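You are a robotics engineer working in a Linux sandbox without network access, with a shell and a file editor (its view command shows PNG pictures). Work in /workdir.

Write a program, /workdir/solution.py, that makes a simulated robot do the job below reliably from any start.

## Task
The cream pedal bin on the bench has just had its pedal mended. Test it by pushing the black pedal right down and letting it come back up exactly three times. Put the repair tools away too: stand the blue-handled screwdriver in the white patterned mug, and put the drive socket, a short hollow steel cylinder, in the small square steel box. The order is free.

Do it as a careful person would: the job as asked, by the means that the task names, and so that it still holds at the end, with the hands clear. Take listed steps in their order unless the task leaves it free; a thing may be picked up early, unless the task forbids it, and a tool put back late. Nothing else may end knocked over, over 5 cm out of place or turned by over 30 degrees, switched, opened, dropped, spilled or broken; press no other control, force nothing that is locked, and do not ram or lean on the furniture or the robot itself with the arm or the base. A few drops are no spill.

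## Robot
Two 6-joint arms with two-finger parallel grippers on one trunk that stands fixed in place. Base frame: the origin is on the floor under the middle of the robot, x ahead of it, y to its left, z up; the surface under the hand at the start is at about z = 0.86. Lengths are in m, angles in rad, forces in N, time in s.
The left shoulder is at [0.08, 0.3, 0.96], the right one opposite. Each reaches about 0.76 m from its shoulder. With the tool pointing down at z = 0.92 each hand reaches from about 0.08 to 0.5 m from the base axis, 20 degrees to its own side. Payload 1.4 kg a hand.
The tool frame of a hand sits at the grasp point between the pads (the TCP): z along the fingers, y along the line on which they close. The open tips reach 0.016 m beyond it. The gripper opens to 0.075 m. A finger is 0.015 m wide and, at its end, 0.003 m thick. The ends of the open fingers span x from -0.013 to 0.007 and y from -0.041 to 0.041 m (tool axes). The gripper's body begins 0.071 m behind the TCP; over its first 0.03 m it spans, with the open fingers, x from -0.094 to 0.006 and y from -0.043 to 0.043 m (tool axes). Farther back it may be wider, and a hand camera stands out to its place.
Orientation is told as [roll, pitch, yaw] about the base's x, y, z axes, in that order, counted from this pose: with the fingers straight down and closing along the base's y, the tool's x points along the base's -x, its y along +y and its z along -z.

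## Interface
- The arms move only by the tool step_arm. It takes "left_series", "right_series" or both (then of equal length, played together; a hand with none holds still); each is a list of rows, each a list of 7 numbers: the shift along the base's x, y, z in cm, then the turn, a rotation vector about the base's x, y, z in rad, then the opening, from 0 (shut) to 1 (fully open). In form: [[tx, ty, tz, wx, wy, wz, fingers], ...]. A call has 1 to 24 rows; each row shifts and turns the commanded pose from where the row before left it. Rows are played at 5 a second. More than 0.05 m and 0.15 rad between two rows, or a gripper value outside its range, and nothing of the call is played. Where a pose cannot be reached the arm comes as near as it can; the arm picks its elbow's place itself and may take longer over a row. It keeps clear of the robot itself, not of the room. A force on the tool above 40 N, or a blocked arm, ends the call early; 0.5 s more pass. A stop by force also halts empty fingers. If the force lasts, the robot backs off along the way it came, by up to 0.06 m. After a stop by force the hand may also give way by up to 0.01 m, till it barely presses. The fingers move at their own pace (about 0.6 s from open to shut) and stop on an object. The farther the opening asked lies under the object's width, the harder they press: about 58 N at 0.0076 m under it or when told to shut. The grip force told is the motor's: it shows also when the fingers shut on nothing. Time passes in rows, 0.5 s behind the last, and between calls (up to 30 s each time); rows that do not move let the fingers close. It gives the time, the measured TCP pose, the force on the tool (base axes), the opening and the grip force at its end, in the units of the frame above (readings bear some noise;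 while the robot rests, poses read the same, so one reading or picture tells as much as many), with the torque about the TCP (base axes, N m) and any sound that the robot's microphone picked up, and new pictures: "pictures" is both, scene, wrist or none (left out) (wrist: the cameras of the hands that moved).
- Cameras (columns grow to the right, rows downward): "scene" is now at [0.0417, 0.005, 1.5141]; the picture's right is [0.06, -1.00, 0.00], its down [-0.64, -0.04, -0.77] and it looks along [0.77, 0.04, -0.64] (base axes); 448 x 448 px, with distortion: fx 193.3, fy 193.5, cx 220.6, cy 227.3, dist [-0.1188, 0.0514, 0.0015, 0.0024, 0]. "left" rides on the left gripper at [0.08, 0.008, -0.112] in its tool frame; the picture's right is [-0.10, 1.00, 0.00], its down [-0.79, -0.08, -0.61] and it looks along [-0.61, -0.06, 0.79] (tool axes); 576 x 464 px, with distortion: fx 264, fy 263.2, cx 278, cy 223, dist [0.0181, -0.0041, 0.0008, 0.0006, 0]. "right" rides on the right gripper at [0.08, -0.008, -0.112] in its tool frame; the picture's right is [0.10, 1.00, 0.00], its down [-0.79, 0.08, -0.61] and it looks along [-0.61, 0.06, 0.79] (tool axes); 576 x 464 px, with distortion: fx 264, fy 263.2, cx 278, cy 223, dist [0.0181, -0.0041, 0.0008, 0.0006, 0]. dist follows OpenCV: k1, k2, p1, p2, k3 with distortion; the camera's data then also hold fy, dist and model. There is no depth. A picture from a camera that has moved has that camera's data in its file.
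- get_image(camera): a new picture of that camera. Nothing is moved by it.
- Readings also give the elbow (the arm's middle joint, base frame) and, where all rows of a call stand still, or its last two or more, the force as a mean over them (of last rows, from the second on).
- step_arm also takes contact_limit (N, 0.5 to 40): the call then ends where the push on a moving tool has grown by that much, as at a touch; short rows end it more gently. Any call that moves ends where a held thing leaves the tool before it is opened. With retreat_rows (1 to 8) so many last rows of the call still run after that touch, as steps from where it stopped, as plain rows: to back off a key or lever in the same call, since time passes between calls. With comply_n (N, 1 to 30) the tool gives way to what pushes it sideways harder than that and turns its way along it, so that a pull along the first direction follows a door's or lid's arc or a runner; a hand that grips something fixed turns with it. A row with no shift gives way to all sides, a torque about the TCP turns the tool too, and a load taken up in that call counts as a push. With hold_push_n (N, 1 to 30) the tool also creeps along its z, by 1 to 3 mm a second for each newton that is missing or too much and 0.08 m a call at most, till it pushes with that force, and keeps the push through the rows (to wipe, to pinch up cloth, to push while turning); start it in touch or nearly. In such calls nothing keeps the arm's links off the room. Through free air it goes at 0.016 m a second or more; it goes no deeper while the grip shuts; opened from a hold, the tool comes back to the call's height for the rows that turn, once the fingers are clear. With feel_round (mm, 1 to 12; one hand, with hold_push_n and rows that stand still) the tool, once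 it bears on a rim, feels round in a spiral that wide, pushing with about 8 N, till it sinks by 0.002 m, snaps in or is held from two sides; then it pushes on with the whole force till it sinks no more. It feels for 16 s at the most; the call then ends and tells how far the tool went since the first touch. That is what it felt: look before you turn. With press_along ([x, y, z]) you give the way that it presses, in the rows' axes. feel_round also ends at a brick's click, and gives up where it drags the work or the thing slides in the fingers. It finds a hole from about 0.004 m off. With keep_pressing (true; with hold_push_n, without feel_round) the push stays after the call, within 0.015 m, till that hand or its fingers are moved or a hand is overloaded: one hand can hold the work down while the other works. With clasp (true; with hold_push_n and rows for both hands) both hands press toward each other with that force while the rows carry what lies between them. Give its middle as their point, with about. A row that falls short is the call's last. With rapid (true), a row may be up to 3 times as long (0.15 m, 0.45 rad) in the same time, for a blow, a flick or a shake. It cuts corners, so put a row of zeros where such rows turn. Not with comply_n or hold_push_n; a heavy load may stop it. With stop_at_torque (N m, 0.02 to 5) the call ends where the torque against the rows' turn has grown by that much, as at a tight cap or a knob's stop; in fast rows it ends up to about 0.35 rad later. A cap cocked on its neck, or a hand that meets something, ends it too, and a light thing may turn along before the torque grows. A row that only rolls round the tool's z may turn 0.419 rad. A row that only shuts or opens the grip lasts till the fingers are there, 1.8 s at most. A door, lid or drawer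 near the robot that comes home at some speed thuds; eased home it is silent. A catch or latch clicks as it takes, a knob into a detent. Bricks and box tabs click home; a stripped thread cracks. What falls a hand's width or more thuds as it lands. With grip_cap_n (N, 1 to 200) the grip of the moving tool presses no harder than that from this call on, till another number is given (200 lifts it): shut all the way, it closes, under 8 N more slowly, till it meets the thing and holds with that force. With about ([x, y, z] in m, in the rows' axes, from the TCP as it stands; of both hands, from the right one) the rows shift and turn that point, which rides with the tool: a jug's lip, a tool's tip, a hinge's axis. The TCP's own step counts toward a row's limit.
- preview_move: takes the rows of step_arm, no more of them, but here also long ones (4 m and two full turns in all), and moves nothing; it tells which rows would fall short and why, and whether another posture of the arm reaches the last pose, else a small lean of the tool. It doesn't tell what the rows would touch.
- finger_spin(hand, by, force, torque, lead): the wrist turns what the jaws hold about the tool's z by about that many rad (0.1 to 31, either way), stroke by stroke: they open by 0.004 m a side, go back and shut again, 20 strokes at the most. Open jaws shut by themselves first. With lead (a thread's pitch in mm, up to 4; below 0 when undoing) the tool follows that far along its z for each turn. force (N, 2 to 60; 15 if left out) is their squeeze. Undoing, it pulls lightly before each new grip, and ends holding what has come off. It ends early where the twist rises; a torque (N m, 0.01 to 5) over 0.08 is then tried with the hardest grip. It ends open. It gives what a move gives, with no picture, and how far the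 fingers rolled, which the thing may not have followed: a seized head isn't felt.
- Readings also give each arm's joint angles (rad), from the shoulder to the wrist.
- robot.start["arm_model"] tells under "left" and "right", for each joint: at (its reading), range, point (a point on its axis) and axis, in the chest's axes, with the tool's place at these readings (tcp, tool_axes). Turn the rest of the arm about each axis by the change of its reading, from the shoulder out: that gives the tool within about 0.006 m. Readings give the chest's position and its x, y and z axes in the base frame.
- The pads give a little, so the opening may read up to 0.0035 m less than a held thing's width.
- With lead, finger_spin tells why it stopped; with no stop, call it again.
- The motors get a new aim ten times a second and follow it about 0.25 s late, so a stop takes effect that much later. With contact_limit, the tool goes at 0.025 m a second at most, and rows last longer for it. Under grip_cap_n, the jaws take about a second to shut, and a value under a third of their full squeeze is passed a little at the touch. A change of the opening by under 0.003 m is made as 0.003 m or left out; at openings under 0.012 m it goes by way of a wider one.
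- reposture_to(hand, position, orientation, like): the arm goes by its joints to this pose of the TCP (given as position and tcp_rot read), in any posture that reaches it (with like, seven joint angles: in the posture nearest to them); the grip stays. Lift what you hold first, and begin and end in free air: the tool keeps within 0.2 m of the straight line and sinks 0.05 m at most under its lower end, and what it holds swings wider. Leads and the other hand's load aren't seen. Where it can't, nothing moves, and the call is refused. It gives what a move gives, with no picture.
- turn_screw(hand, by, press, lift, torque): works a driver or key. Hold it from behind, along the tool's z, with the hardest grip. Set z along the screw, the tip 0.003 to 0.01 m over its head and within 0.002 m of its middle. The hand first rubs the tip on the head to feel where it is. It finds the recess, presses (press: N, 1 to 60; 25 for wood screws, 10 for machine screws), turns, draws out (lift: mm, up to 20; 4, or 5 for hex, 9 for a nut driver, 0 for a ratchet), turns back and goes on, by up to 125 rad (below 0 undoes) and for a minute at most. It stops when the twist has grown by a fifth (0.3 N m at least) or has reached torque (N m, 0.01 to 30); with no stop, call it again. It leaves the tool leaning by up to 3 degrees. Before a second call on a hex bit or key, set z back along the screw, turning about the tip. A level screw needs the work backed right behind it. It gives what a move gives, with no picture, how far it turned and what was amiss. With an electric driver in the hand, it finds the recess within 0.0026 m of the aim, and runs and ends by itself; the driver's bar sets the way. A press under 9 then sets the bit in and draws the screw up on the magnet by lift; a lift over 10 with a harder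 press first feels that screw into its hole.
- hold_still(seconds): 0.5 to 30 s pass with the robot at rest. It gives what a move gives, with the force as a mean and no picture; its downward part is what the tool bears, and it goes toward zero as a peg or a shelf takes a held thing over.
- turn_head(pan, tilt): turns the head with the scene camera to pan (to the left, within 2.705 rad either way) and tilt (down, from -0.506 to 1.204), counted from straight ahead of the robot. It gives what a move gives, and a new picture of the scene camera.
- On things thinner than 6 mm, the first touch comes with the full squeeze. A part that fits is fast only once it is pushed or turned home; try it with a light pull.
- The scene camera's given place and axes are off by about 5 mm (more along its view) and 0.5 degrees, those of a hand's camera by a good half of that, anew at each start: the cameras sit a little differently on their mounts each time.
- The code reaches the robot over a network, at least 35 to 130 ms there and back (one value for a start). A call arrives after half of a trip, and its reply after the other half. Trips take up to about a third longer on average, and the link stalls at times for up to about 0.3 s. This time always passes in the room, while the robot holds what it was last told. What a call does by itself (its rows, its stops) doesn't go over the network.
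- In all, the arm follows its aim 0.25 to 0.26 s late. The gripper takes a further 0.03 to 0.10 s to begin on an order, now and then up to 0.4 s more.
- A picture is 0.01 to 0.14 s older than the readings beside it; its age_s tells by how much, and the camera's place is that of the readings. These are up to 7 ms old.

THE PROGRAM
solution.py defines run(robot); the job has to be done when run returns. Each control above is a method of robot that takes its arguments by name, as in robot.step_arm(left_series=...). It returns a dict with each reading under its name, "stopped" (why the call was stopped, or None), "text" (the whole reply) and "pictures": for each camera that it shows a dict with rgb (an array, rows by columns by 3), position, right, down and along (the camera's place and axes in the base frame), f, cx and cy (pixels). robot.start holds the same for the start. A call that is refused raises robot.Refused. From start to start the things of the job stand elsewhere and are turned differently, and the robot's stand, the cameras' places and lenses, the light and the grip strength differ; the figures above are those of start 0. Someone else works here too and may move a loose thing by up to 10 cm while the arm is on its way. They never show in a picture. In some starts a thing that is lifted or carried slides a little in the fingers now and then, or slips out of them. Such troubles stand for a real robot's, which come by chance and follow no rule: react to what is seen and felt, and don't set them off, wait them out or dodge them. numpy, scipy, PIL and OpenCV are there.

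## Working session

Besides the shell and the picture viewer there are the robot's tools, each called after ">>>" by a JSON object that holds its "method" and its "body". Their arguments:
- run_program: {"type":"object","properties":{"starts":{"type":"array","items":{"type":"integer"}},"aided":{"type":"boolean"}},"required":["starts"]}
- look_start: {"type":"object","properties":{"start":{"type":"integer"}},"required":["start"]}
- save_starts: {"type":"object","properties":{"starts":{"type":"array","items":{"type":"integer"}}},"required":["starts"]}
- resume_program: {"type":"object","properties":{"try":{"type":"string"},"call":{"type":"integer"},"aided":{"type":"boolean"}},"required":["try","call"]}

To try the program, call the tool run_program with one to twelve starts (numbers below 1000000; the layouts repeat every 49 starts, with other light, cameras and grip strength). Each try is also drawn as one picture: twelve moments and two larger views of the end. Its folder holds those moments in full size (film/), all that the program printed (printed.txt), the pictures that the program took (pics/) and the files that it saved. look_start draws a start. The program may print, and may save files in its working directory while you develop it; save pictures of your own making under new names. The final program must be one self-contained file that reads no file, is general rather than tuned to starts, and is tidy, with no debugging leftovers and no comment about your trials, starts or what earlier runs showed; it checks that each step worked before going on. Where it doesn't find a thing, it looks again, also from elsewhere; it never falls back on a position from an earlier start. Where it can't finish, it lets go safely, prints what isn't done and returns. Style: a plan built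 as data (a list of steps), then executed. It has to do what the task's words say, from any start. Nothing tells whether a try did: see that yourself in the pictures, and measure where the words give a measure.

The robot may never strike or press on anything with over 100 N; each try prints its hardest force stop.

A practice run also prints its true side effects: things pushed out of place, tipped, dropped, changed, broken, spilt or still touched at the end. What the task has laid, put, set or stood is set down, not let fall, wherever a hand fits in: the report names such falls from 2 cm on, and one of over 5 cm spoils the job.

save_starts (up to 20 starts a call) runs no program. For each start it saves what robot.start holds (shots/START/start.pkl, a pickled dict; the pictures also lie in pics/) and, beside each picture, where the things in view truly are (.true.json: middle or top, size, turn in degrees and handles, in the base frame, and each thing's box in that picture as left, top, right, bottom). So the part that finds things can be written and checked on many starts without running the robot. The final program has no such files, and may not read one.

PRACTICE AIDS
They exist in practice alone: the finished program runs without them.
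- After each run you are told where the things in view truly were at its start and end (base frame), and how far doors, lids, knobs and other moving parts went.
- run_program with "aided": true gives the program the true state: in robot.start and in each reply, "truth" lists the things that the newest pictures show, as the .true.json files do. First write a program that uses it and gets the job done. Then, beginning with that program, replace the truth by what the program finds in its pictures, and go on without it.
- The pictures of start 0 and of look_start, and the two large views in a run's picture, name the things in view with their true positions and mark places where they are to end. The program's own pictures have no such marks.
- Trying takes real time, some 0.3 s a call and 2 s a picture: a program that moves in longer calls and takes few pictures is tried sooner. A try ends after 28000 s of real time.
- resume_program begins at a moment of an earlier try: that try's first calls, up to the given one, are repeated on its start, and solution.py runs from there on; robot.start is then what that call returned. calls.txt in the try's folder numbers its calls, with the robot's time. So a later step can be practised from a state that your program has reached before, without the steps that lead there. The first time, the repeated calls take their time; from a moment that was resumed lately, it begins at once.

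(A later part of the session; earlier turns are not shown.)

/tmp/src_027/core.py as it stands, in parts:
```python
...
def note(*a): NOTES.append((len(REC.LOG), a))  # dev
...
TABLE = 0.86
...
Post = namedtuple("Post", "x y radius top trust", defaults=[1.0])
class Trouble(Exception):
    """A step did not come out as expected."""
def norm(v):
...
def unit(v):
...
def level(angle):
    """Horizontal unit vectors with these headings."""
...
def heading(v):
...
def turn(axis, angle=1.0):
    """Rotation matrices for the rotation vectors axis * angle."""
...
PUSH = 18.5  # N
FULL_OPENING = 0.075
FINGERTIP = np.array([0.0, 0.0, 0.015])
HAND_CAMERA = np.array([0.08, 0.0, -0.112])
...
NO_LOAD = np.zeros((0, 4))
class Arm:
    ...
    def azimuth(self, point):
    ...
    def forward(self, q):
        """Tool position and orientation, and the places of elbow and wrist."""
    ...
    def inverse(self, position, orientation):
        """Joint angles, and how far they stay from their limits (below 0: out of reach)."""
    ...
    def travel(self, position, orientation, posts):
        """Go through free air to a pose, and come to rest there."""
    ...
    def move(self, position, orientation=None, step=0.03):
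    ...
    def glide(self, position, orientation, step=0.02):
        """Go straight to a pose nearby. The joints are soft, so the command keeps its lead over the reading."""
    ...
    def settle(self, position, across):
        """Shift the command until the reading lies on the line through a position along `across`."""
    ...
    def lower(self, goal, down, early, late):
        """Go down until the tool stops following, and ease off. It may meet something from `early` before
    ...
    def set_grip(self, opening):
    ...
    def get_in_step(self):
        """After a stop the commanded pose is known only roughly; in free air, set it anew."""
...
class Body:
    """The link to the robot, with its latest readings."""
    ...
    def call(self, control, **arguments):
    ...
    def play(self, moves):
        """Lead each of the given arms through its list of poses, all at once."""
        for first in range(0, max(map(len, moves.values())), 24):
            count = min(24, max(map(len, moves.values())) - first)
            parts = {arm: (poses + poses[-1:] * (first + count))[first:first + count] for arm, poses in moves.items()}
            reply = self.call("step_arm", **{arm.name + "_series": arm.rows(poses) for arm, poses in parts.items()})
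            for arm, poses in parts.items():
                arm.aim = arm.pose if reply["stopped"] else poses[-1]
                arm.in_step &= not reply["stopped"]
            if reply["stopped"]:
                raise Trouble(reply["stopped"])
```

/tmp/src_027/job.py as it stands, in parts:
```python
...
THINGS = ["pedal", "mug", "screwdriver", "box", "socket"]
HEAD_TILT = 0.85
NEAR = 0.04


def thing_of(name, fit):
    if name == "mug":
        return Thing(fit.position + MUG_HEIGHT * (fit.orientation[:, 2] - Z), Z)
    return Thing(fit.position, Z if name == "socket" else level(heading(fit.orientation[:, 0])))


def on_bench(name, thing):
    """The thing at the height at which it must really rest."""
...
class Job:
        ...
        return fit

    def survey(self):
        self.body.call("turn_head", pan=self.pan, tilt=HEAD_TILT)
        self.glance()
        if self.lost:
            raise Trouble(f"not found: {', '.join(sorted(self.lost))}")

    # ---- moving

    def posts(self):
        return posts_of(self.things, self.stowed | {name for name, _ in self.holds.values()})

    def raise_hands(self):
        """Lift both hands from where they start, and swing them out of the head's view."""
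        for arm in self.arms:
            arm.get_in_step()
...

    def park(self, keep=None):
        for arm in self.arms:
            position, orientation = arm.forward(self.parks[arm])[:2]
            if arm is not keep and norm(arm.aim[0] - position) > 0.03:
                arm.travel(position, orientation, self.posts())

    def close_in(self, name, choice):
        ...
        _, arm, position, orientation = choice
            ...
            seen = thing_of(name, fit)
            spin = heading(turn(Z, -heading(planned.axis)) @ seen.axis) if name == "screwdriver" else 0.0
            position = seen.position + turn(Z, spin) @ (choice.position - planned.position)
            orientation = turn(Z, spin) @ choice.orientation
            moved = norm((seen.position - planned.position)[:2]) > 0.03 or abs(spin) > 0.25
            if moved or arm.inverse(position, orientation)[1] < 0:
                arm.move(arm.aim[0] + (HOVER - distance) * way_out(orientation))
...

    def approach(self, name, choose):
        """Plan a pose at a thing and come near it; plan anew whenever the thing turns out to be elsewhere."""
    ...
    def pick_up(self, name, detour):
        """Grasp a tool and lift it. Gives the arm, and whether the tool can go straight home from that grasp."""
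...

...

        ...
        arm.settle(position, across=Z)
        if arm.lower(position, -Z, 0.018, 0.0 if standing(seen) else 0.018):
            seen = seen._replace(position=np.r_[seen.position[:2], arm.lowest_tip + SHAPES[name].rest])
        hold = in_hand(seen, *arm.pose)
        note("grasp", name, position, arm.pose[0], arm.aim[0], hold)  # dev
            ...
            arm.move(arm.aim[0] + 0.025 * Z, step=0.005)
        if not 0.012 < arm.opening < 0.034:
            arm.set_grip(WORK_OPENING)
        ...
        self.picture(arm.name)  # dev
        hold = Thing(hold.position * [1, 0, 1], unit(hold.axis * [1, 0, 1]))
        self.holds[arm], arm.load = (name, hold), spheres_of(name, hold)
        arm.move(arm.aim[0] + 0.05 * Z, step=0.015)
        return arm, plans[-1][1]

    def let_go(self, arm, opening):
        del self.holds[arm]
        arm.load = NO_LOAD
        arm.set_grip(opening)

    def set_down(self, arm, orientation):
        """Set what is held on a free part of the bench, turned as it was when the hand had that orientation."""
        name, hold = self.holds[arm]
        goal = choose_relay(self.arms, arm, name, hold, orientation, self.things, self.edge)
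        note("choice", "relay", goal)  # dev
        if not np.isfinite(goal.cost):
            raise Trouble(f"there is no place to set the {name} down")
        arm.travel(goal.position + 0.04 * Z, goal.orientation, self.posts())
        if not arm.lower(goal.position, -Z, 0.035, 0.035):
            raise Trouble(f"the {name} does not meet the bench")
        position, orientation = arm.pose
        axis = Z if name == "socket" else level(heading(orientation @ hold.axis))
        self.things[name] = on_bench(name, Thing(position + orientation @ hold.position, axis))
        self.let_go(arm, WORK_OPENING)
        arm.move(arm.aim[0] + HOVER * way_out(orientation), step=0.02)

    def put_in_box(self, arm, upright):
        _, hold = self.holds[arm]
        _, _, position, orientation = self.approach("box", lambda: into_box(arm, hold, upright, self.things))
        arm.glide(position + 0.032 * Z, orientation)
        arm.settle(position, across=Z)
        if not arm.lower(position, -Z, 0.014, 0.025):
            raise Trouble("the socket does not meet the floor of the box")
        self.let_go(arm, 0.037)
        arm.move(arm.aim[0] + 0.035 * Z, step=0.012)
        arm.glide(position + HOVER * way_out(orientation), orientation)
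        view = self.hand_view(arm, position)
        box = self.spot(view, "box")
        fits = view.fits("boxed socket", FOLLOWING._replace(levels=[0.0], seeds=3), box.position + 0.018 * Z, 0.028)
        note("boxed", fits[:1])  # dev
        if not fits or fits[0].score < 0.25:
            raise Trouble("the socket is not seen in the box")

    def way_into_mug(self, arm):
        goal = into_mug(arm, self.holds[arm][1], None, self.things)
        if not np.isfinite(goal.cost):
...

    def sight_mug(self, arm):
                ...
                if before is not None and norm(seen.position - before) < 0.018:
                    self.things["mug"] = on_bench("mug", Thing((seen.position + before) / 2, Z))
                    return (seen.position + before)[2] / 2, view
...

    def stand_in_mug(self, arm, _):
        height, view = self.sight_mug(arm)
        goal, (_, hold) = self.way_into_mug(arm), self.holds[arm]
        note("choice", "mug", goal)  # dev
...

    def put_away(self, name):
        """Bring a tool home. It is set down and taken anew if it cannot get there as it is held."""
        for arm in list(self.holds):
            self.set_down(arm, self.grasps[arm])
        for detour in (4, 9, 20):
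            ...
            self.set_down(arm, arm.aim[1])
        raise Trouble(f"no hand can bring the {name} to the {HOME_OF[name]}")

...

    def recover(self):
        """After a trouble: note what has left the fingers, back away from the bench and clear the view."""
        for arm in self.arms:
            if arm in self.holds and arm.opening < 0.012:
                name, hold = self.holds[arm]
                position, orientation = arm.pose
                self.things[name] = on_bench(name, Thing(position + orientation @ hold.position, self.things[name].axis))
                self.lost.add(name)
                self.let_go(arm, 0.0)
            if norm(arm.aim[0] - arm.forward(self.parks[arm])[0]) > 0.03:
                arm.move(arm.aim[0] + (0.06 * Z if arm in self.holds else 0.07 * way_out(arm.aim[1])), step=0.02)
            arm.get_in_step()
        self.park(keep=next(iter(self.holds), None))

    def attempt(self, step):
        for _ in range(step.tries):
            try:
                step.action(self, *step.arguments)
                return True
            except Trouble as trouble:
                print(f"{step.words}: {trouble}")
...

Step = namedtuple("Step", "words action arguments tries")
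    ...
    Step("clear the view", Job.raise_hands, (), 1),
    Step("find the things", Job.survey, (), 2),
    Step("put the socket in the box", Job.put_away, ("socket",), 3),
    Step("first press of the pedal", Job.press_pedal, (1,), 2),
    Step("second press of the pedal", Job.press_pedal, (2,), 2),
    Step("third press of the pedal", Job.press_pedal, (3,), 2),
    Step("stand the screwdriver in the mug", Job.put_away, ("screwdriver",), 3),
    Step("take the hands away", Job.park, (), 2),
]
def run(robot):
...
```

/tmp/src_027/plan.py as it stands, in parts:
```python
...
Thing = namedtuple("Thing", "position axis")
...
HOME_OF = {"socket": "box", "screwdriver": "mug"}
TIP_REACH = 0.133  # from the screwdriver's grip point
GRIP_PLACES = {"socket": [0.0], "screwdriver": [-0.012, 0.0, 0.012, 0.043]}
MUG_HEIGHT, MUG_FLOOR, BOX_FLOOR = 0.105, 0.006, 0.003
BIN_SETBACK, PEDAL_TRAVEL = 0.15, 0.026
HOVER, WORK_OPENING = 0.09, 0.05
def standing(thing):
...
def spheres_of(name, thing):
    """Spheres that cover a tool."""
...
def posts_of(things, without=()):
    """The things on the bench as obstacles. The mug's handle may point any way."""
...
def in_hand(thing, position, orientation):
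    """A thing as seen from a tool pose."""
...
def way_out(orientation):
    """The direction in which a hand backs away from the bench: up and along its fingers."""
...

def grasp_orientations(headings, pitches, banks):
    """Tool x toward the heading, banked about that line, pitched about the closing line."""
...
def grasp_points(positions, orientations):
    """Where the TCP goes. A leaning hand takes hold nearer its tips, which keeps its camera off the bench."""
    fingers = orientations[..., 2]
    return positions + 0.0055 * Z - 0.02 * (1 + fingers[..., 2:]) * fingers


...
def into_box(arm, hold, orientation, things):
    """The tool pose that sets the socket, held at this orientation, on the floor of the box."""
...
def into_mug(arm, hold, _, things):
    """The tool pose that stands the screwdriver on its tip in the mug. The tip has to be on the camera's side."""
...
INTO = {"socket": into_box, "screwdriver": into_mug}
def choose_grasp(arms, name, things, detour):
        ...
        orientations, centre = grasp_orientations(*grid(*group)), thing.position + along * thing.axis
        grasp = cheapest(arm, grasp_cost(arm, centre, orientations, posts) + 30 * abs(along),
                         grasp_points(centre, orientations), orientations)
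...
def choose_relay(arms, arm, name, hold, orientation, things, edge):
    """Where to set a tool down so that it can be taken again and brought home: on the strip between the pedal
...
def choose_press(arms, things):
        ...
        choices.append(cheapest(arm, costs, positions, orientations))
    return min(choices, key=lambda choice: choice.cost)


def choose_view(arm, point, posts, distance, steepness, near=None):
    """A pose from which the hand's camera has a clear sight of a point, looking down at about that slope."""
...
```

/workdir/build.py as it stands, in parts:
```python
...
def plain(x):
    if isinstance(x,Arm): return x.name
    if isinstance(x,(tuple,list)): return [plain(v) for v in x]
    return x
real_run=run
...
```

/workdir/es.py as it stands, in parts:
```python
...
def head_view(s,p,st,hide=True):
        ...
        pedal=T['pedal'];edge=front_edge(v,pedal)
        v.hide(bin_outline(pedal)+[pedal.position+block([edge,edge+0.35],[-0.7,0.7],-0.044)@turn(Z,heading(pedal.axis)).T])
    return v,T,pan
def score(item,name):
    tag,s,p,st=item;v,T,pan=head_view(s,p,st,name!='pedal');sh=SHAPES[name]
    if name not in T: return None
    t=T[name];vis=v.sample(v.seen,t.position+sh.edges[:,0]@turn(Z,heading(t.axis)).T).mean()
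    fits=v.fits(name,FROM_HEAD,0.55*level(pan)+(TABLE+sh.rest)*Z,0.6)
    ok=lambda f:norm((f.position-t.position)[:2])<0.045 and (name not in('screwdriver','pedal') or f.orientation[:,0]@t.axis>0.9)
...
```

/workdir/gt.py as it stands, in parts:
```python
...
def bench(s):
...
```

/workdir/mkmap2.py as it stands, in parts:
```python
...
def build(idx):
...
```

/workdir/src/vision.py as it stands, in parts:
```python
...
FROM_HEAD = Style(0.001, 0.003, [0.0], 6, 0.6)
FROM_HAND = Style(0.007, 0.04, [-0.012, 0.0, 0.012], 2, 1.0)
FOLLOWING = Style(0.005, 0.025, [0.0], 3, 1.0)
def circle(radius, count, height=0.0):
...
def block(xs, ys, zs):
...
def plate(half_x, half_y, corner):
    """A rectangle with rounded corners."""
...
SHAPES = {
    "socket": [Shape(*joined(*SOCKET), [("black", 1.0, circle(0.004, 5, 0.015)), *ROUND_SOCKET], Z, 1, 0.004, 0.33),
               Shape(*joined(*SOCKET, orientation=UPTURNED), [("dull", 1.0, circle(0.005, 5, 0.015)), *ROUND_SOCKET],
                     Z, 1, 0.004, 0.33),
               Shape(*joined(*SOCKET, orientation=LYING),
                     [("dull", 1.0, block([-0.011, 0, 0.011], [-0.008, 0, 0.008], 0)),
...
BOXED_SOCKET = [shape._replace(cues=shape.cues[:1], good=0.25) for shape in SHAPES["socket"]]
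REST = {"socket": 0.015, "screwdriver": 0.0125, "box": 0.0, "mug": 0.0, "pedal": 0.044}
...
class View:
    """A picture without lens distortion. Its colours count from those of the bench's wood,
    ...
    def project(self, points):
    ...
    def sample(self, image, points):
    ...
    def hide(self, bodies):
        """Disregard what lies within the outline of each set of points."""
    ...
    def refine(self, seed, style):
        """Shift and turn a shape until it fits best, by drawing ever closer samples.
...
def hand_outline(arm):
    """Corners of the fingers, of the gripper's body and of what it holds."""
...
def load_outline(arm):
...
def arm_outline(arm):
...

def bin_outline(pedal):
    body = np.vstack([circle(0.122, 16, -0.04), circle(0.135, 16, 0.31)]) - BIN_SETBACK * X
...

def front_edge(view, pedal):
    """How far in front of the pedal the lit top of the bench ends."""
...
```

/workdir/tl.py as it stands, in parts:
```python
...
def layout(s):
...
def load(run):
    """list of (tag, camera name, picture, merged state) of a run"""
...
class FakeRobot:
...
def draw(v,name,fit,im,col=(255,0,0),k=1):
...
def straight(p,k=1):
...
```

```bash
cd /workdir; python - <<'E'
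p='/workdir/src/job.py';s=open(p).read()
def rep(a,b,n=1):
    global s
    assert s.count(a)>=1,a
    s=s.replace(a,b) if n==0 else s.replace(a,b,n)
a=s.index('def thing_of(');b=s.index('    # ---- moving')
s=s[:a]+'''def levelled(axis):
    return Z if abs(axis[2]) > 0.7 else level(heading(axis))


def thing_of(name, fit):
    """The thing that a fit shows. The mug goes by its rim."""
    offset = MUG_HEIGHT * (fit.orientation[:, 2] - Z) if name == "mug" else 0.0
    return Thing(fit.position + offset, levelled(fit.orientation @ fit.shape.axis))


class Job:
    def __init__(self, robot):
        self.body = Body(robot)
        self.arms = self.body.arms
        self.pan = self.body.state["head pan, tilt"][0]
        self.parks = {arm: np.array([-abs(arm.azimuth(arm.aim[0])) - 1.05, 0.05, 1.65, 1.1, np.pi / 2, 0])
                      for arm in self.arms}
        self.things, self.lost, self.edge = {}, set(THINGS), None
        self.refuted = {name: [] for name in THINGS}  # places where a close look has not shown the thing
        self.holds, self.stowed, self.presses = {}, set(), 0

    def place(self, name, thing):
        """Remember a thing, at the height at which it must really rest."""
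        self.things[name] = Thing(np.r_[thing.position[:2], TABLE + REST[name]], levelled(thing.axis))
        self.lost.discard(name)

    def taken(self):
        return self.stowed | {hold.name for hold in self.holds.values()}

    def posts(self):
        return posts_of(self.things, self.taken())

    # ---- looking

    def picture(self, camera):
        return self.body.call("get_image", camera=camera)["pictures"][camera]

    def head_view(self, swerve=0.0):
        if norm(np.subtract(self.body.state["head pan, tilt"], [self.pan + swerve, HEAD_TILT])) > 0.03:
            self.body.call("turn_head", pan=self.pan + swerve, tilt=HEAD_TILT)
        hidden = [part for arm in self.arms for part in arm_outline(arm)]
        return View(self.picture("scene"), 0.55 * level(self.pan) + TABLE * Z, 0.35, hidden)

    def hand_view(self, arm, point):
        return View(self.picture(arm.name), point, 0.1, hand_outline(arm) + load_outline(arm))

    def locate(self, view, name):
        """Place a thing anew from a head picture, near its last place if it is there. A hidden one keeps its place."""
        areas = [(0.55 * level(self.pan) + (TABLE + REST[name]) * Z, 0.6)]
        if name not in self.lost:
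            position, axis = self.things[name]
            if view.sample(view.seen, position + SHAPES[name][0].edges[:, 0] @ turn(Z, heading(axis)).T).mean() < 0.9:
                return
            areas.insert(0, (position, 0.13))
        self.lost.add(name)
        for around, reach in areas:
            for fit in view.fits(SHAPES[name], FROM_HEAD, around, reach):
                if all(norm(fit.position - wrong) > 0.025 for wrong in self.refuted[name]):
                    note("glance", name, fit)  # dev
                    self.place(name, thing_of(name, fit))
                    return
        note("glance", name, None)  # dev

    def glance(self, swerve=0.0):
        view = self.head_view(swerve)
        self.locate(view, "pedal")
        if "pedal" in self.things:
            self.edge = self.edge or front_edge(view, self.things["pedal"])
            view.hide(off_limits(self.things["pedal"], self.edge))
            for name in THINGS[1:]:
                if name not in self.taken():
                    self.locate(view, name)

    def lookouts(self, name):
        """Poses from which the hands' cameras see the bench, high over all that may stand there but the bin."""
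        pedal = self.things["pedal"]
        posts = self.posts() + [Post(*pedal.position[:2], 0.7, TABLE + MUG_HEIGHT)]
        points = pedal.position + 0.07 * pedal.axis + np.outer(np.linspace(-0.3, 0.3, 5), np.cross(Z, pedal.axis))
        points[:, 2] = TABLE + REST[name]
        for point in sorted(points, key=lambda point: norm(point - self.things.get(name, pedal).position)):
            lookout = best_of(choose_view(arm, point, posts, 0.25, 1.0) for arm in self.holds or self.arms)
            if np.isfinite(lookout.cost):
                yield lookout, point, posts

    def find(self, name):
        """Place a thing anew: with the head, turned to either side if need be, or else with the hands."""
        for swerve in (0.0, 0.45, -0.45):
            self.glance(swerve)
            if name not in self.lost:
                return
        for (_, arm, position, orientation), point, posts in self.lookouts(name) if "pedal" in self.things else ():
            self.park(keep=arm)
            arm.travel(position, orientation, posts)
            view = self.hand_view(arm, point)
            view.hide(off_limits(self.things["pedal"], self.edge) if name != "pedal" else [])
            for fit in view.fits(SHAPES[name], FROM_HAND, point, 0.28)[:1]:
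                note("spot", name, fit)  # dev
                self.place(name, thing_of(name, fit))
                self.refuted[name].clear()
            self.glance() if name in self.lost else None
            if name not in self.lost:
                return
        raise Trouble(f"the {name} is not to be found")

    def survey(self):
        self.glance()
        for name in THINGS:
            if name in self.lost:
                self.find(name)

    def spot(self, view, name, before=None):
        """Find a thing in a hand's picture: where it was just seen, or else around its known place."""
        fit = before and view.refine(before, FOLLOWING)
        if not fit or fit.score < max(fit.shape.good, 0.6 * before.score):
            hint = thing_of(name, before) if before else self.things[name]
            fits = view.fits(SHAPES[name], FROM_HAND, hint.position, 0.13, hint)
            if not fits:
                note("spot", name, None)  # dev
                self.refuted[name].append(self.things[name].position)
                raise Trouble(f"the hand's camera does not see the {name}")
            fit = fits[0]
        note("spot", name, fit)  # dev
        self.place(name, thing_of(name, fit))
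        return fit

'''+s[b:]
rep('''    def posts(self):
        return posts_of(self.things, self.stowed | {name for name, _ in self.holds.values()})

''','')
rep('''            spin = heading(turn(Z, -heading(planned.axis)) @ seen.axis) if name == "screwdriver" else 0.0
''','''            spin = heading(turn(Z, -heading(planned.axis)) @ seen.axis)
            spin = {"screwdriver": spin, "socket": np.arctan(np.tan(spin))}.get(name, 0.0)
''')
rep('''            if moved or arm.inverse(position, orientation)[1] < 0:''','''            if moved or standing(seen) != standing(planned) or arm.inverse(position, orientation)[1] < 0:''')
rep('''        self.glance()
        if name in self.lost:
            raise Trouble(f"the {name} is not to be seen")
        for _ in range(4):''','''        self.find(name)
        for _ in range(4):''')
a=s.index('        if arm.lower(position, -Z, 0.018, 0.0 if');b=s.index('        hold = in_hand(seen, *arm.pose)')
s=s[:a]+'''        if arm.lower(position, -Z, 0.02, 0.02):
            # What lies higher than it looked also lies nearer to the camera.
            higher = arm.lowest_tip + REST[name] - seen.position[2]
            shift = higher * (Z + orientation @ unit(HAND_CAMERA) * [1, 1, 0])
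            seen = seen._replace(position=seen.position + shift)
            note("higher", name, higher)  # dev
            if name == "socket":
                arm.move(arm.aim[0] + 0.005 * Z)
                arm.settle(position + shift, across=Z)
'''+s[b:]
a=s.index('        hold = Thing(hold.position * [1, 0, 1]');b=s.index('        arm.move(arm.aim[0] + 0.05 * Z, step=0.015)')
s=s[:a]+'''        hold = Thing(hold.position * [1, 0, 1], unit(hold.axis * [1, 0, 1]))
        self.holds[arm], arm.load = Hold(name, hold, orientation), spheres_of(name, hold)
'''+s[b:]
a=s.index('    def let_go(');b=s.index('    def way_into_mug')
s=s[:a]+'''    def let_go(self, arm, opening):
        name, hold, _ = self.holds.pop(arm)
        position, orientation = arm.pose
        self.place(name, Thing(position + orientation @ hold.position, orientation @ hold.axis))
        arm.load = NO_LOAD
        arm.set_grip(opening)

    def empty_hands(self):
        """Set what is held on a free part of the bench."""
        for arm, (name, hold, orientation) in list(self.holds.items()):
            goal = choose_relay(self.arms, arm, name, hold, orientation, self.things, self.edge)
            note("choice", "relay", goal)  # dev
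            if not np.isfinite(goal.cost):
                raise Trouble(f"there is no place to set the {name} down")
            arm.travel(goal.position + 0.04 * Z, goal.orientation, self.posts())
            if not arm.lower(goal.position, -Z, 0.035, 0.035):
                raise Trouble(f"the {name} does not meet the bench")
            self.let_go(arm, WORK_OPENING)
            arm.move(arm.aim[0] + HOVER * way_out(goal.orientation), step=0.02)

    def put_in_box(self, arm):
        _, hold, upright = self.holds[arm]
        _, _, position, orientation = self.approach("box", lambda: into_box(arm, hold, upright, self.things))
        arm.glide(position + 0.032 * Z, orientation)
        arm.settle(position, across=Z)
        if not arm.lower(position, -Z, 0.016, 0.025):
            raise Trouble("the socket does not meet the floor of the box")
        self.let_go(arm, 0.037)
        arm.move(arm.aim[0] + 0.035 * Z, step=0.012)
        arm.glide(position + HOVER * way_out(orientation), orientation)
        view = self.hand_view(arm, position)
        fits = view.fits(BOXED_SOCKET, FOLLOWING, self.spot(view, "box").position + (BOX_FLOOR + 0.015) * Z, 0.028)
        note("boxed", "socket", fits[0] if fits else None)  # dev
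        if not fits:
            raise Trouble("the socket is not seen in the box")

'''+s[b:]
rep("into_mug(arm, self.holds[arm][1], None, self.things)","into_mug(arm, self.holds[arm].thing, None, self.things)")
rep('''        self.glance()
        self.park(keep=arm)
        before = None''','''        self.find("mug")
        self.park(keep=arm)
        before = None''')
rep('''self.things["mug"] = on_bench("mug", Thing((seen.position + before) / 2, Z))''','''self.place("mug", Thing((seen.position + before) / 2, Z))''')
rep("def stand_in_mug(self, arm, _):","def stand_in_mug(self, arm):")
rep("goal, (_, hold) = self.way_into_mug(arm), self.holds[arm]","goal, hold = self.way_into_mug(arm), self.holds[arm].thing")
a=s.index('        for arm in list(self.holds):\n            self.set_down');b=s.index('        raise Trouble(f"no hand can bring')
s=s[:a]+'''        if HOME_OF[name] in self.lost:
            self.find(HOME_OF[name])
        for detour in (4, 9, 20):
            arm, direct = self.pick_up(name, detour)
            if direct and np.isfinite(INTO[name](arm, *self.holds[arm][1:], self.things).cost):
                {"socket": self.put_in_box, "screwdriver": self.stand_in_mug}[name](arm)
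                self.stowed.add(name)
                return
            self.empty_hands()
'''+s[b:]
a=s.index('    def recover(');b=s.index('    def attempt(')
s=s[:a]+'''    def recover(self):
        """After a trouble: note what has left the fingers, back away from the bench and clear the view."""
        self.body.call("hold_still", seconds=1.5)
        for arm in self.arms:
            position, orientation = arm.aim
            away = 0.07 * way_out(orientation)
            if arm in self.holds and arm.opening < EMPTY:
                self.let_go(arm, 0.0)
            elif arm in self.holds:
                lowest = min(position + arm.load[:, :3] @ orientation.T, key=lambda point: point[2])
                in_mug = "mug" in self.things and norm((lowest - self.things["mug"].position)[:2]) < 0.08
                away = max(TABLE + (MUG_HEIGHT + 0.025 if in_mug else 0.06) - lowest[2], 0) * Z
            while norm(away) > 0.02 and arm.inverse(position + away, orientation)[1] < 0:
                away *= 0.8
            if not self.parked(arm):
                arm.move(position + away, step=0.02)
            arm.get_in_step()
        self.park(keep=next(iter(self.holds), None))

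'''+s[b:]
rep('''    def park(self, keep=None):
        for arm in self.arms:
            position, orientation = arm.forward(self.parks[arm])[:2]
            if arm is not keep and norm(arm.aim[0] - position) > 0.03:
                arm.travel(position, orientation, self.posts())
''','''    def parked(self, arm):
        return norm(arm.aim[0] - arm.forward(self.parks[arm])[0]) < 0.03

    def park(self, keep=None):
        for arm in self.arms:
            if arm is not keep and not self.parked(arm):
                arm.travel(*arm.forward(self.parks[arm])[:2], self.posts())
''')
rep('''            try:
                step.action(self, *step.arguments)''','''            try:
                self.empty_hands()
                step.action(self, *step.arguments)''')
rep('''NEAR = 0.04
''','''NEAR = 0.04

# A tool in a hand: how it lies in the tool frame, and how the hand was turned when it took it.
Hold = namedtuple("Hold", "name thing orientation")
''')
rep("if not 0.012 < arm.opening < 0.034:","if not EMPTY < arm.opening < 0.034:")
rep('("socket",), 3)','("socket",), 5)');rep('("screwdriver",), 3)','("screwdriver",), 5)')
rep('(1,), 2)','(1,), 3)');rep('(2,), 2)','(2,), 3)');rep('(3,), 2)','(3,), 3)')
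rep('Job.park, (), 2)','Job.park, (), 3)');rep('Job.survey, (), 2)','Job.survey, (), 1)')
rep('''            self.glance() if name in self.lost else None
            if name not in self.lost:
                return
''','''                return
            self.glance()
            if name not in self.lost:
                return
''')
open(p,'w').write(s)

p='/workdir/src/vision.py';s=open(p).read()
a=s.index('def bin_outline(');b=s.index('def front_edge(')
s=s[:a]+'''def off_limits(pedal, edge):
    """Corners of where no loose thing can show: the bin, its pedal, and what lies beyond the edge of the bench."""
    parts = [np.vstack([circle(0.122, 16, -0.04), circle(0.135, 16, 0.31)]) - BIN_SETBACK * X,
             plate(0.026, 0.05, 0.01), block([edge, edge + 0.35], [-0.7, 0.7], -REST["pedal"])]
    return [pedal.position + corners @ turn(Z, heading(pedal.axis)).T for corners in parts]


'''+s[b:]
open(p,'w').write(s)

p='/workdir/src/plan.py';s=open(p).read()
rep('''def grasp_orientations(''','''def best_of(choices):
    return min(choices, key=lambda choice: choice.cost)


def grasp_orientations(''')
rep('''    return min(choices, key=lambda choice: choice.cost)


def choose_view''','''    return best_of(choices)


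def choose_view''')
rep('''    """Where the TCP goes. A leaning hand takes hold nearer its tips, which keeps its camera off the bench."""
    fingers = orientations[..., 2]
    return positions + 0.0055 * Z - 0.02 * (1 + fingers[..., 2:]) * fingers
''','''    """Where the TCP goes: it lies a little off the middle of the pads. A leaning hand takes hold nearer its
    tips, which keeps its camera off the bench."""
    return positions + (0.0055 + 0.014 * (1 + orientations[..., 2:, 2])) * Z + orientations[..., 0] * [0.005, 0.005, 0]
''')
rep('''"screwdriver": [-0.012, 0.0, 0.012, 0.043]}''','''"screwdriver": [-0.016, -0.004, 0.008, 0.039]}''')
rep("30 * abs(along)","30 * abs(along + 0.004)")
open(p,'w').write(s)

p='/workdir/src/core.py';s=open(p).read()
rep('''FULL_OPENING = 0.075
''','''FULL_OPENING, EMPTY = 0.075, 0.012
''')
rep('''            if reply["stopped"]:
                raise Trouble(reply["stopped"])''','''            if reply["stopped"]:
                raise Trouble(reply["stopped"])
            if any(len(arm.load) and arm.opening < EMPTY for arm in self.arms):
                raise Trouble("the tool has slipped out of the fingers")''')
open(p,'w').write(s)

p='/workdir/build.py';s=open(p).read()
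rep('''    if isinstance(x,Arm): return x.name
''','''    if isinstance(x,Arm): return x.name
    if isinstance(x,Shape): return next((k for v in [*SHAPES.values(),BOXED_SOCKET] for k,y in enumerate(v) if y is x),0)
''')
open(p,'w').write(s)
E
cat /tmp/feas.py; cat /tmp/feas2.py
```

```text
import sys;sys.path.insert(0,'/workdir')
from tl import *
st=pickle.load(open('shots/0/start.pkl','rb'));b=Body(FakeRobot(st))
for s in range(49):
    T=layout(s);c=choose_press(b.arms,T);a=c.arm;q,room=a.inverse(c.position,c.orientation)
    o=f'{s} P{c.cost:.1f} t{np.arccos(-c.orientation[2,2]):.2f} r{room:.2f}'
    for n in ('socket','screwdriver'):
        try: c,d=choose_grasp(b.arms,n,T,4);o+=f' {n[1]}{c.cost:.1f}{"" if d else "R"}'
        except Trouble as e: o+=f' {n} FAIL'
    print(o,end=' | ' if s%4<3 else '\n')
import sys;sys.path.insert(0,'/workdir')
from tl import *
import es;S=es.head_set()
st=pickle.load(open('shots/0/start.pkl','rb'));b=Body(FakeRobot(st));n='screwdriver'
for s in range(49):
    v,T,_=es.head_view(*S[s][1:],hide=False);edge=es.front_edge(v,T['pedal']);o=f'{s}'
    for k in range(4):
        c,d=choose_grasp(b.arms,n,T,4+3*k);a=c.arm;q,room=a.inverse(c.position,c.orientation)
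        gap=a.clearance(q,posts_of(T,(n,)),WORK_OPENING,at_work=True);hold=in_hand(T[n],c.position,c.orientation)
        o+=f' | {a.name[0]} {c.cost:.1f}{"" if d else "R"} along{-hold.position@hold.axis*1000:.0f} pitch{-c.orientation[2,0]:.2f} bank{c.orientation[2,1]:.2f} gap{gap*1000:.0f} room{room:.2f}'
        if d:
            g=into_mug(a,hold,None,T);o+=f' mug{g.cost:.1f} lean{np.arccos(min(1,-(g.orientation@hold.axis)[2])):.1f}';break
        r=choose_relay(b.arms,a,n,hold,c.orientation,T,edge)
        T[n]=Thing(r.position+r.orientation@hold.position,level(heading(r.orientation@hold.axis)))
    if k or c.cost>2.5: print(o)
```

```bash
cd /workdir; export OMP_NUM_THREADS=1 OPENBLAS_NUM_THREADS=1; python - <<'E'
p='/workdir/src/plan.py';s=open(p).read()
s=s.replace('[-0.016, -0.004, 0.008, 0.039]','[-0.015, -0.003, 0.009, 0.043]').replace("30 * abs(along + 0.004)","30 * abs(along)")
open(p,'w').write(s)
p='/workdir/es.py';s=open(p).read()
s=s.replace("v.hide(bin_outline(pedal)+[pedal.position+block([edge,edge+0.35],[-0.7,0.7],-0.044)@turn(Z,heading(pedal.axis)).T])","v.hide(off_limits(pedal,edge))")
s=s.replace("name!='pedal');sh=SHAPES[name]","not name.startswith('pedal'));name,k=name.split(':');sh=SHAPES[name][int(k)]._replace(good=0)")
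s=s.replace("v.fits(name,FROM_HEAD,0.55*level(pan)+(TABLE+sh.rest)*Z,0.6)","v.fits([sh],FROM_HEAD,0.55*level(pan)+(TABLE+REST[name])*Z,0.6)")
open(p,'w').write(s)
E
(python /tmp/feas.py > /tmp/feas.out &) ; time python es.py socket:0 socket:1 socket:2; cat /tmp/feas.out
```

```text
socket:0 102 true [0.34 0.45 0.49 0.6 ] false [0.13 0.2  0.22 0.25]
  worst margin [('31', 0.34, 0.2), ('40', 0.45, 0.24), ('19', 0.36, 0.08), ('r19', 0.39, 0.1), ('76', 0.47, 0.18), ('r46', 0.48, 0.18), ('80', 0.49, 0.18)]
  worst false [('79', 0.25, [-0.18, 0.36]), ('63', 0.25, [0.07, 0.2]), ('40', 0.24, [0.02, 0.24]), ('r30', 0.23, [-0.3, 0.28]), ('r0', 0.22, [-0.35, 0.28])]
socket:1 102 true [0.18 0.41 0.47 0.59] false [0.2  0.26 0.29 0.32]
  worst margin [('12', 0.18, 0.17), ('31', 0.38, 0.26), ('56', 0.38, 0.22), ('15', 0.42, 0.25), ('63', 0.49, 0.32), ('r26', 0.41, 0.24), ('40', 0.48, 0.3)]
  worst false [('79', 0.32, [-0.18, 0.36]), ('63', 0.32, [0.07, 0.2]), ('40', 0.3, [0.02, 0.24]), ('92', 0.29, [-0.06, 0.29]), ('r41', 0.29, [-0.08, 0.4])]
socket:2 102 true [0.   0.   0.23 0.35] false [0.29 0.39 0.41 0.48]
  worst margin [('49', 0, 0.41), ('24', 0, 0.39), ('r0', 0, 0.36), ('79', 0, 0.35), ('15', 0, 0.35), ('0', 0, 0.32), ('r7', 0, 0.28)]
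  worst false [('18', 0.48, [-0.03, 0.23]), ('119', 0.44, [-0.35, 0.1]), ('78', 0.42, [0.13, 0.25]), ('12', 0.41, [-0.23, 0.04]), ('49', 0.41, [-0.36, 0.08])]
0 P4.6 t0.70 r0.42 o0.2 c4.3R | 1 P4.8 t0.70 r0.32 o0.4 c1.4 | 2 P4.9 t0.82 r0.36 o3.0 c2.0 | 3 P4.4 t0.62 r0.49 o0.9 c2.1
4 P4.5 t0.66 r0.46 o0.2 c4.3R | 5 P4.4 t0.54 r0.55 o2.5 c4.2R | 6 P4.2 t0.58 r0.49 o0.2 c5.5R | 7 P5.1 t0.86 r0.28 o0.3 c7.3R
8 P4.5 t0.66 r0.39 o0.3 c4.4R | 9 P4.5 t0.66 r0.46 o0.0 c1.4 | 10 P4.9 t0.58 r0.43 o0.7 c3.6 | 11 P4.6 t0.70 r0.42 o0.0 c4.1R
12 P4.1 t0.54 r0.50 o0.6 c3.1 | 13 P4.4 t0.62 r0.48 o0.7 c7.2R | 14 P4.1 t0.54 r0.52 o0.0 c3.1 | 15 P5.0 t0.66 r0.40 o0.4 c4.5R
16 P4.8 t0.78 r0.38 o1.4 c5.2R | 17 P4.5 t0.66 r0.42 o0.4 c4.4R | 18 P5.1 t0.86 r0.29 o0.2 c4.3R | 19 P6.7 t1.06 r0.24 o7.5 c5.0R
20 P4.6 t0.70 r0.41 o0.2 c1.9 | 21 P4.5 t0.66 r0.41 o0.2 c1.5 | 22 P3.8 t0.42 r0.57 o0.0 c1.5 | 23 P4.1 t0.54 r0.48 o-0.0 c1.9
24 P4.7 t0.74 r0.39 o0.4 c1.5 | 25 P5.7 t0.86 r0.25 o2.1 c1.1 | 26 P3.2 t0.46 r0.86 o0.1 c0.9 | 27 P3.5 t0.38 r0.77 o0.1 c4.2R
28 P4.7 t0.74 r0.35 o1.1 c4.5 | 29 P5.3 t0.98 r0.27 o0.5 c1.0 | 30 P4.1 t0.54 r0.57 o-0.0 c2.0 | 31 P5.5 t0.58 r0.43 o0.5 c4.1R
32 P4.6 t0.70 r0.37 o0.1 c6.1R | 33 P3.6 t0.42 r0.71 o0.4 c2.1 | 34 P3.7 t0.46 r0.55 o0.1 c1.1 | 35 P5.2 t0.90 r0.29 o0.6 c3.3
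36 P5.1 t0.86 r0.30 o0.3 c2.1 | 37 P5.0 t0.74 r0.27 o0.4 c2.1 | 38 P4.5 t0.66 r0.38 o-0.0 c1.5 | 39 P5.2 t0.74 r0.31 o0.5 c1.6
40 P5.2 t0.78 r0.27 o0.3 c2.1 | 41 P5.8 t0.94 r0.22 o0.6 c4.7R | 42 P4.5 t0.66 r0.48 o0.1 c1.5 | 43 P6.8 t1.10 r0.28 o2.0 c2.4
44 P3.2 t0.46 r0.91 o0.1 c1.0 | 45 P4.6 t0.70 r0.40 o0.2 c1.5 | 46 P4.5 t0.82 r0.91 o2.0 c2.5 | 47 P4.2 t0.58 r0.49 o0.4 c1.7
48 P4.0 t0.46 r0.52 o0.3 c4.1R | 
real	3m39.442s
user	6m25.235s
sys	0m9.703s
```

```bash
cd /workdir; export OMP_NUM_THREADS=1 OPENBLAS_NUM_THREADS=1; cat > /tmp/ly.py <<'E'
import sys;sys.path.insert(0,'/workdir')
from tl import *
from vision import *
import es
from vz import grid as G
from multiprocessing import Pool
np.set_printoptions(precision=3,suppress=True,linewidth=200)
def one(run):
    s=int(run.split('start')[1]);out=[];ims=[]
    D=load(run)[-4:]
    t=[t for t in D[0][3]['truth'] if 'socket' in t['name'] and 'centre' in t]
    if not t or D[0][1]!='scene' or D[1][1]=='scene': return [],[]
    c=np.array(t[0]['centre'])
    for tag,h,p,st in D:
        if h=='scene': v,T,pan=es.head_view(s,p,st);args=(FROM_HEAD,0.55*level(pan)+(TABLE+0.015)*Z,0.6)
        else:
            a=Body(FakeRobot(st)).arms[h=='right'];v=View(p,c,0.1,hand_outline(a));args=(FROM_HAND,np.r_[c[:2],0.875],0.28)
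            T=layout(s);v.hide(off_limits(T['pedal'],edge))
        if h=='scene': edge=front_edge(es.head_view(s,p,st,False)[0],T['pedal'])
        o=f'{s} {h[0]} tilt {t[0]["tilt"]}';best=None
        for sh in SHAPES['socket']:
            F=v.fits([sh._replace(good=0)],*args);tr=[f for f in F if norm((f.position-c)[:2])<0.035];fa=[f for f in F if norm((f.position-c)[:2])>=0.035]
            o+=' | %.2f / %.2f'%(tr[0].score if tr else 0,fa[0].score if fa else 0)
            if tr and(best is None or tr[0].score>best.score): best=tr[0]
        u,w=v.project(c[None])[0].astype(int);r=22 if h=='scene' else 55;k=5 if h=='scene' else 2;im=straight(p,k).copy()
        if best: draw(v,'socket',best,im,k=k);o+=f' {best.position-c} {np.degrees(heading(best.orientation[:,0])):.0f}'
        ims.append((im[max(w-r,0)*k:(w+r)*k,max(u-r,0)*k:(u+r)*k],f'{s}'));out.append(o)
    return out,ims
cv2.setNumThreads(0)
R=Pool(2).map(one,[r for a in sys.argv[1:] for r in sorted(glob.glob('runs/'+a))])
print('\n'.join(o for r in R for o in r[0]));I=[i for r in R for i in r[1]]
G([i[0] for i in I],'viz/a.png',8,0.85,[i[1] for i in I])
E
time python /tmp/ly.py '027*'
```

```text
1 s tilt 90 | 0.00 / 0.12 | 0.00 / 0.19 | 0.00 / 0.23
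1 r tilt 90 | 0.14 / 0.17 | 0.00 / 0.21 | 0.41 / 0.26 [-0.001 -0.006  0.001] 32
1 r tilt 90 | 0.00 / 0.11 | 0.00 / 0.18 | 0.21 / 0.18 [ 0.005 -0.006  0.002] -63
1 r tilt 90 | 0.26 / 0.30 | 0.00 / 0.38 | 0.34 / 0.12 [ 0.001 -0.004 -0.003] 29
17 s tilt 90 | 0.30 / 0.20 | 0.35 / 0.19 | 0.00 / 0.19 [-0.019  0.001  0.003] -16
17 r tilt 90 | 0.34 / 0.28 | 0.38 / 0.34 | 0.47 / 0.13 [-0.001  0.    -0.017] 120
17 r tilt 90 | 0.12 / 0.14 | 0.00 / 0.21 | 0.40 / 0.11 [-0.001  0.004  0.004] 26
17 r tilt 90 | 0.00 / 0.40 | 0.00 / 0.42 | 0.42 / 0.07 [-0.006  0.002  0.001] 27
21 s tilt 90 | 0.15 / 0.18 | 0.21 / 0.19 | 0.40 / 0.36 [-0.001  0.002  0.003] 19
21 r tilt 90 | 0.42 / 0.11 | 0.44 / 0.36 | 0.49 / 0.12 [ 0.003  0.003 -0.013] 21
21 r tilt 90 | 0.00 / 0.22 | 0.00 / 0.20 | 0.47 / 0.16 [-0.005 -0.002 -0.002] -158
21 r tilt 90 | 0.29 / 0.20 | 0.33 / 0.39 | 0.15 / 0.43 [-0.007 -0.01  -0.028] 14
45 s tilt 180 | 0.44 / 0.17 | 0.56 / 0.17 | 0.34 / 0.28 [0.008 0.005 0.   ] -2
45 r tilt 180 | 0.33 / 0.13 | 0.55 / 0.17 | 0.27 / 0.16 [ 0.011  0.002 -0.014] -51
45 r tilt 180 | 0.37 / 0.14 | 0.56 / 0.20 | 0.33 / 0.14 [ 0.001  0.    -0.001] -92
45 r tilt 180 | 0.35 / 0.27 | 0.57 / 0.30 | 0.26 / 0.15 [ 0.003 -0.001 -0.002] -28
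real	0m24.207s
user	0m43.157s
sys	0m1.134s
```

View /workdir/viz/a.png

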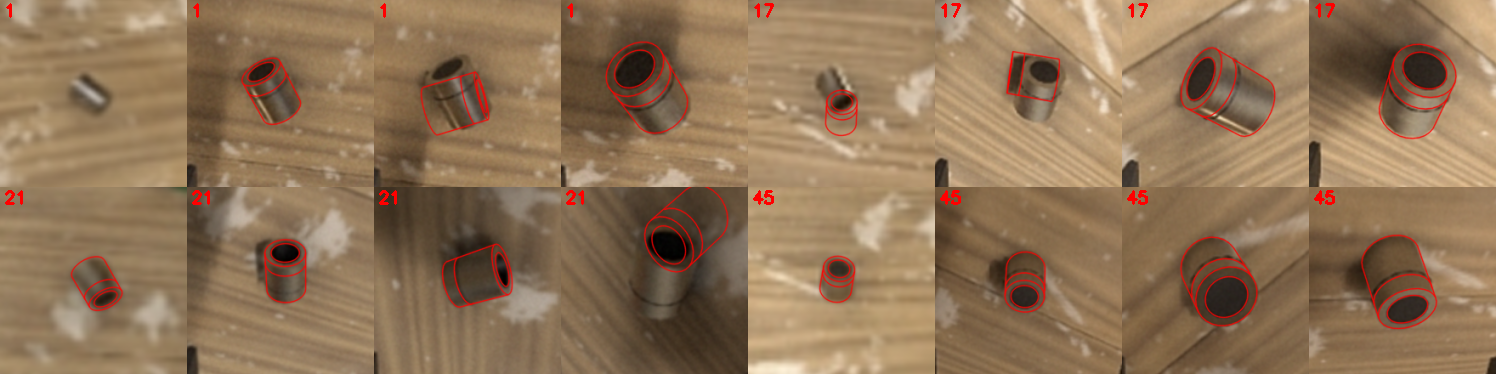

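```bash
cd /workdir; cat > src/extra.py <<'E'

SHAPES["socket"]=SHAPES["socket"][:1]
def spill(self):
    arm,_=self.pick_up("socket",4)
    rng=np.random.default_rng(int(self.things["socket"].position[0]*1e6))
    p=self.things["socket"].position;out=level(arm.azimuth(p))
    tilt=np.arccos(-arm.aim[1][2,2])
    R=turn(Z,rng.uniform(-0.7,0.7))@turn(np.cross(out,Z),min(1.0,1.45-tilt))@arm.aim[1]
    arm.travel(p+0.075*Z+0.02*out,R,self.posts())
    self.let_go(arm,0.06)
    self.body.call("hold_still",seconds=3)
    arm.move(arm.aim[0]+0.05*Z);self.park()
    r=self.body.call("get_image",camera="scene")
    c=[np.array(t["centre"]) for t in r["truth"] if "socket" in t["name"] and "centre" in t]
    if c and c[0][2]>0.8:
        for d,st,off in((0.27,1.0,0.08),(0.23,0.85,0),(0.18,0.7,0)):
            v=choose_view(arm,c[0]+off*level(rng.uniform(0,7)),self.posts(),d,st);arm.travel(v.position,v.orientation,self.posts());self.picture(arm.name)
PLAN=PLAN[:2]+[Step("spill",spill,(),1)]
E
python build.py dev
```

```text
1320 lines
```

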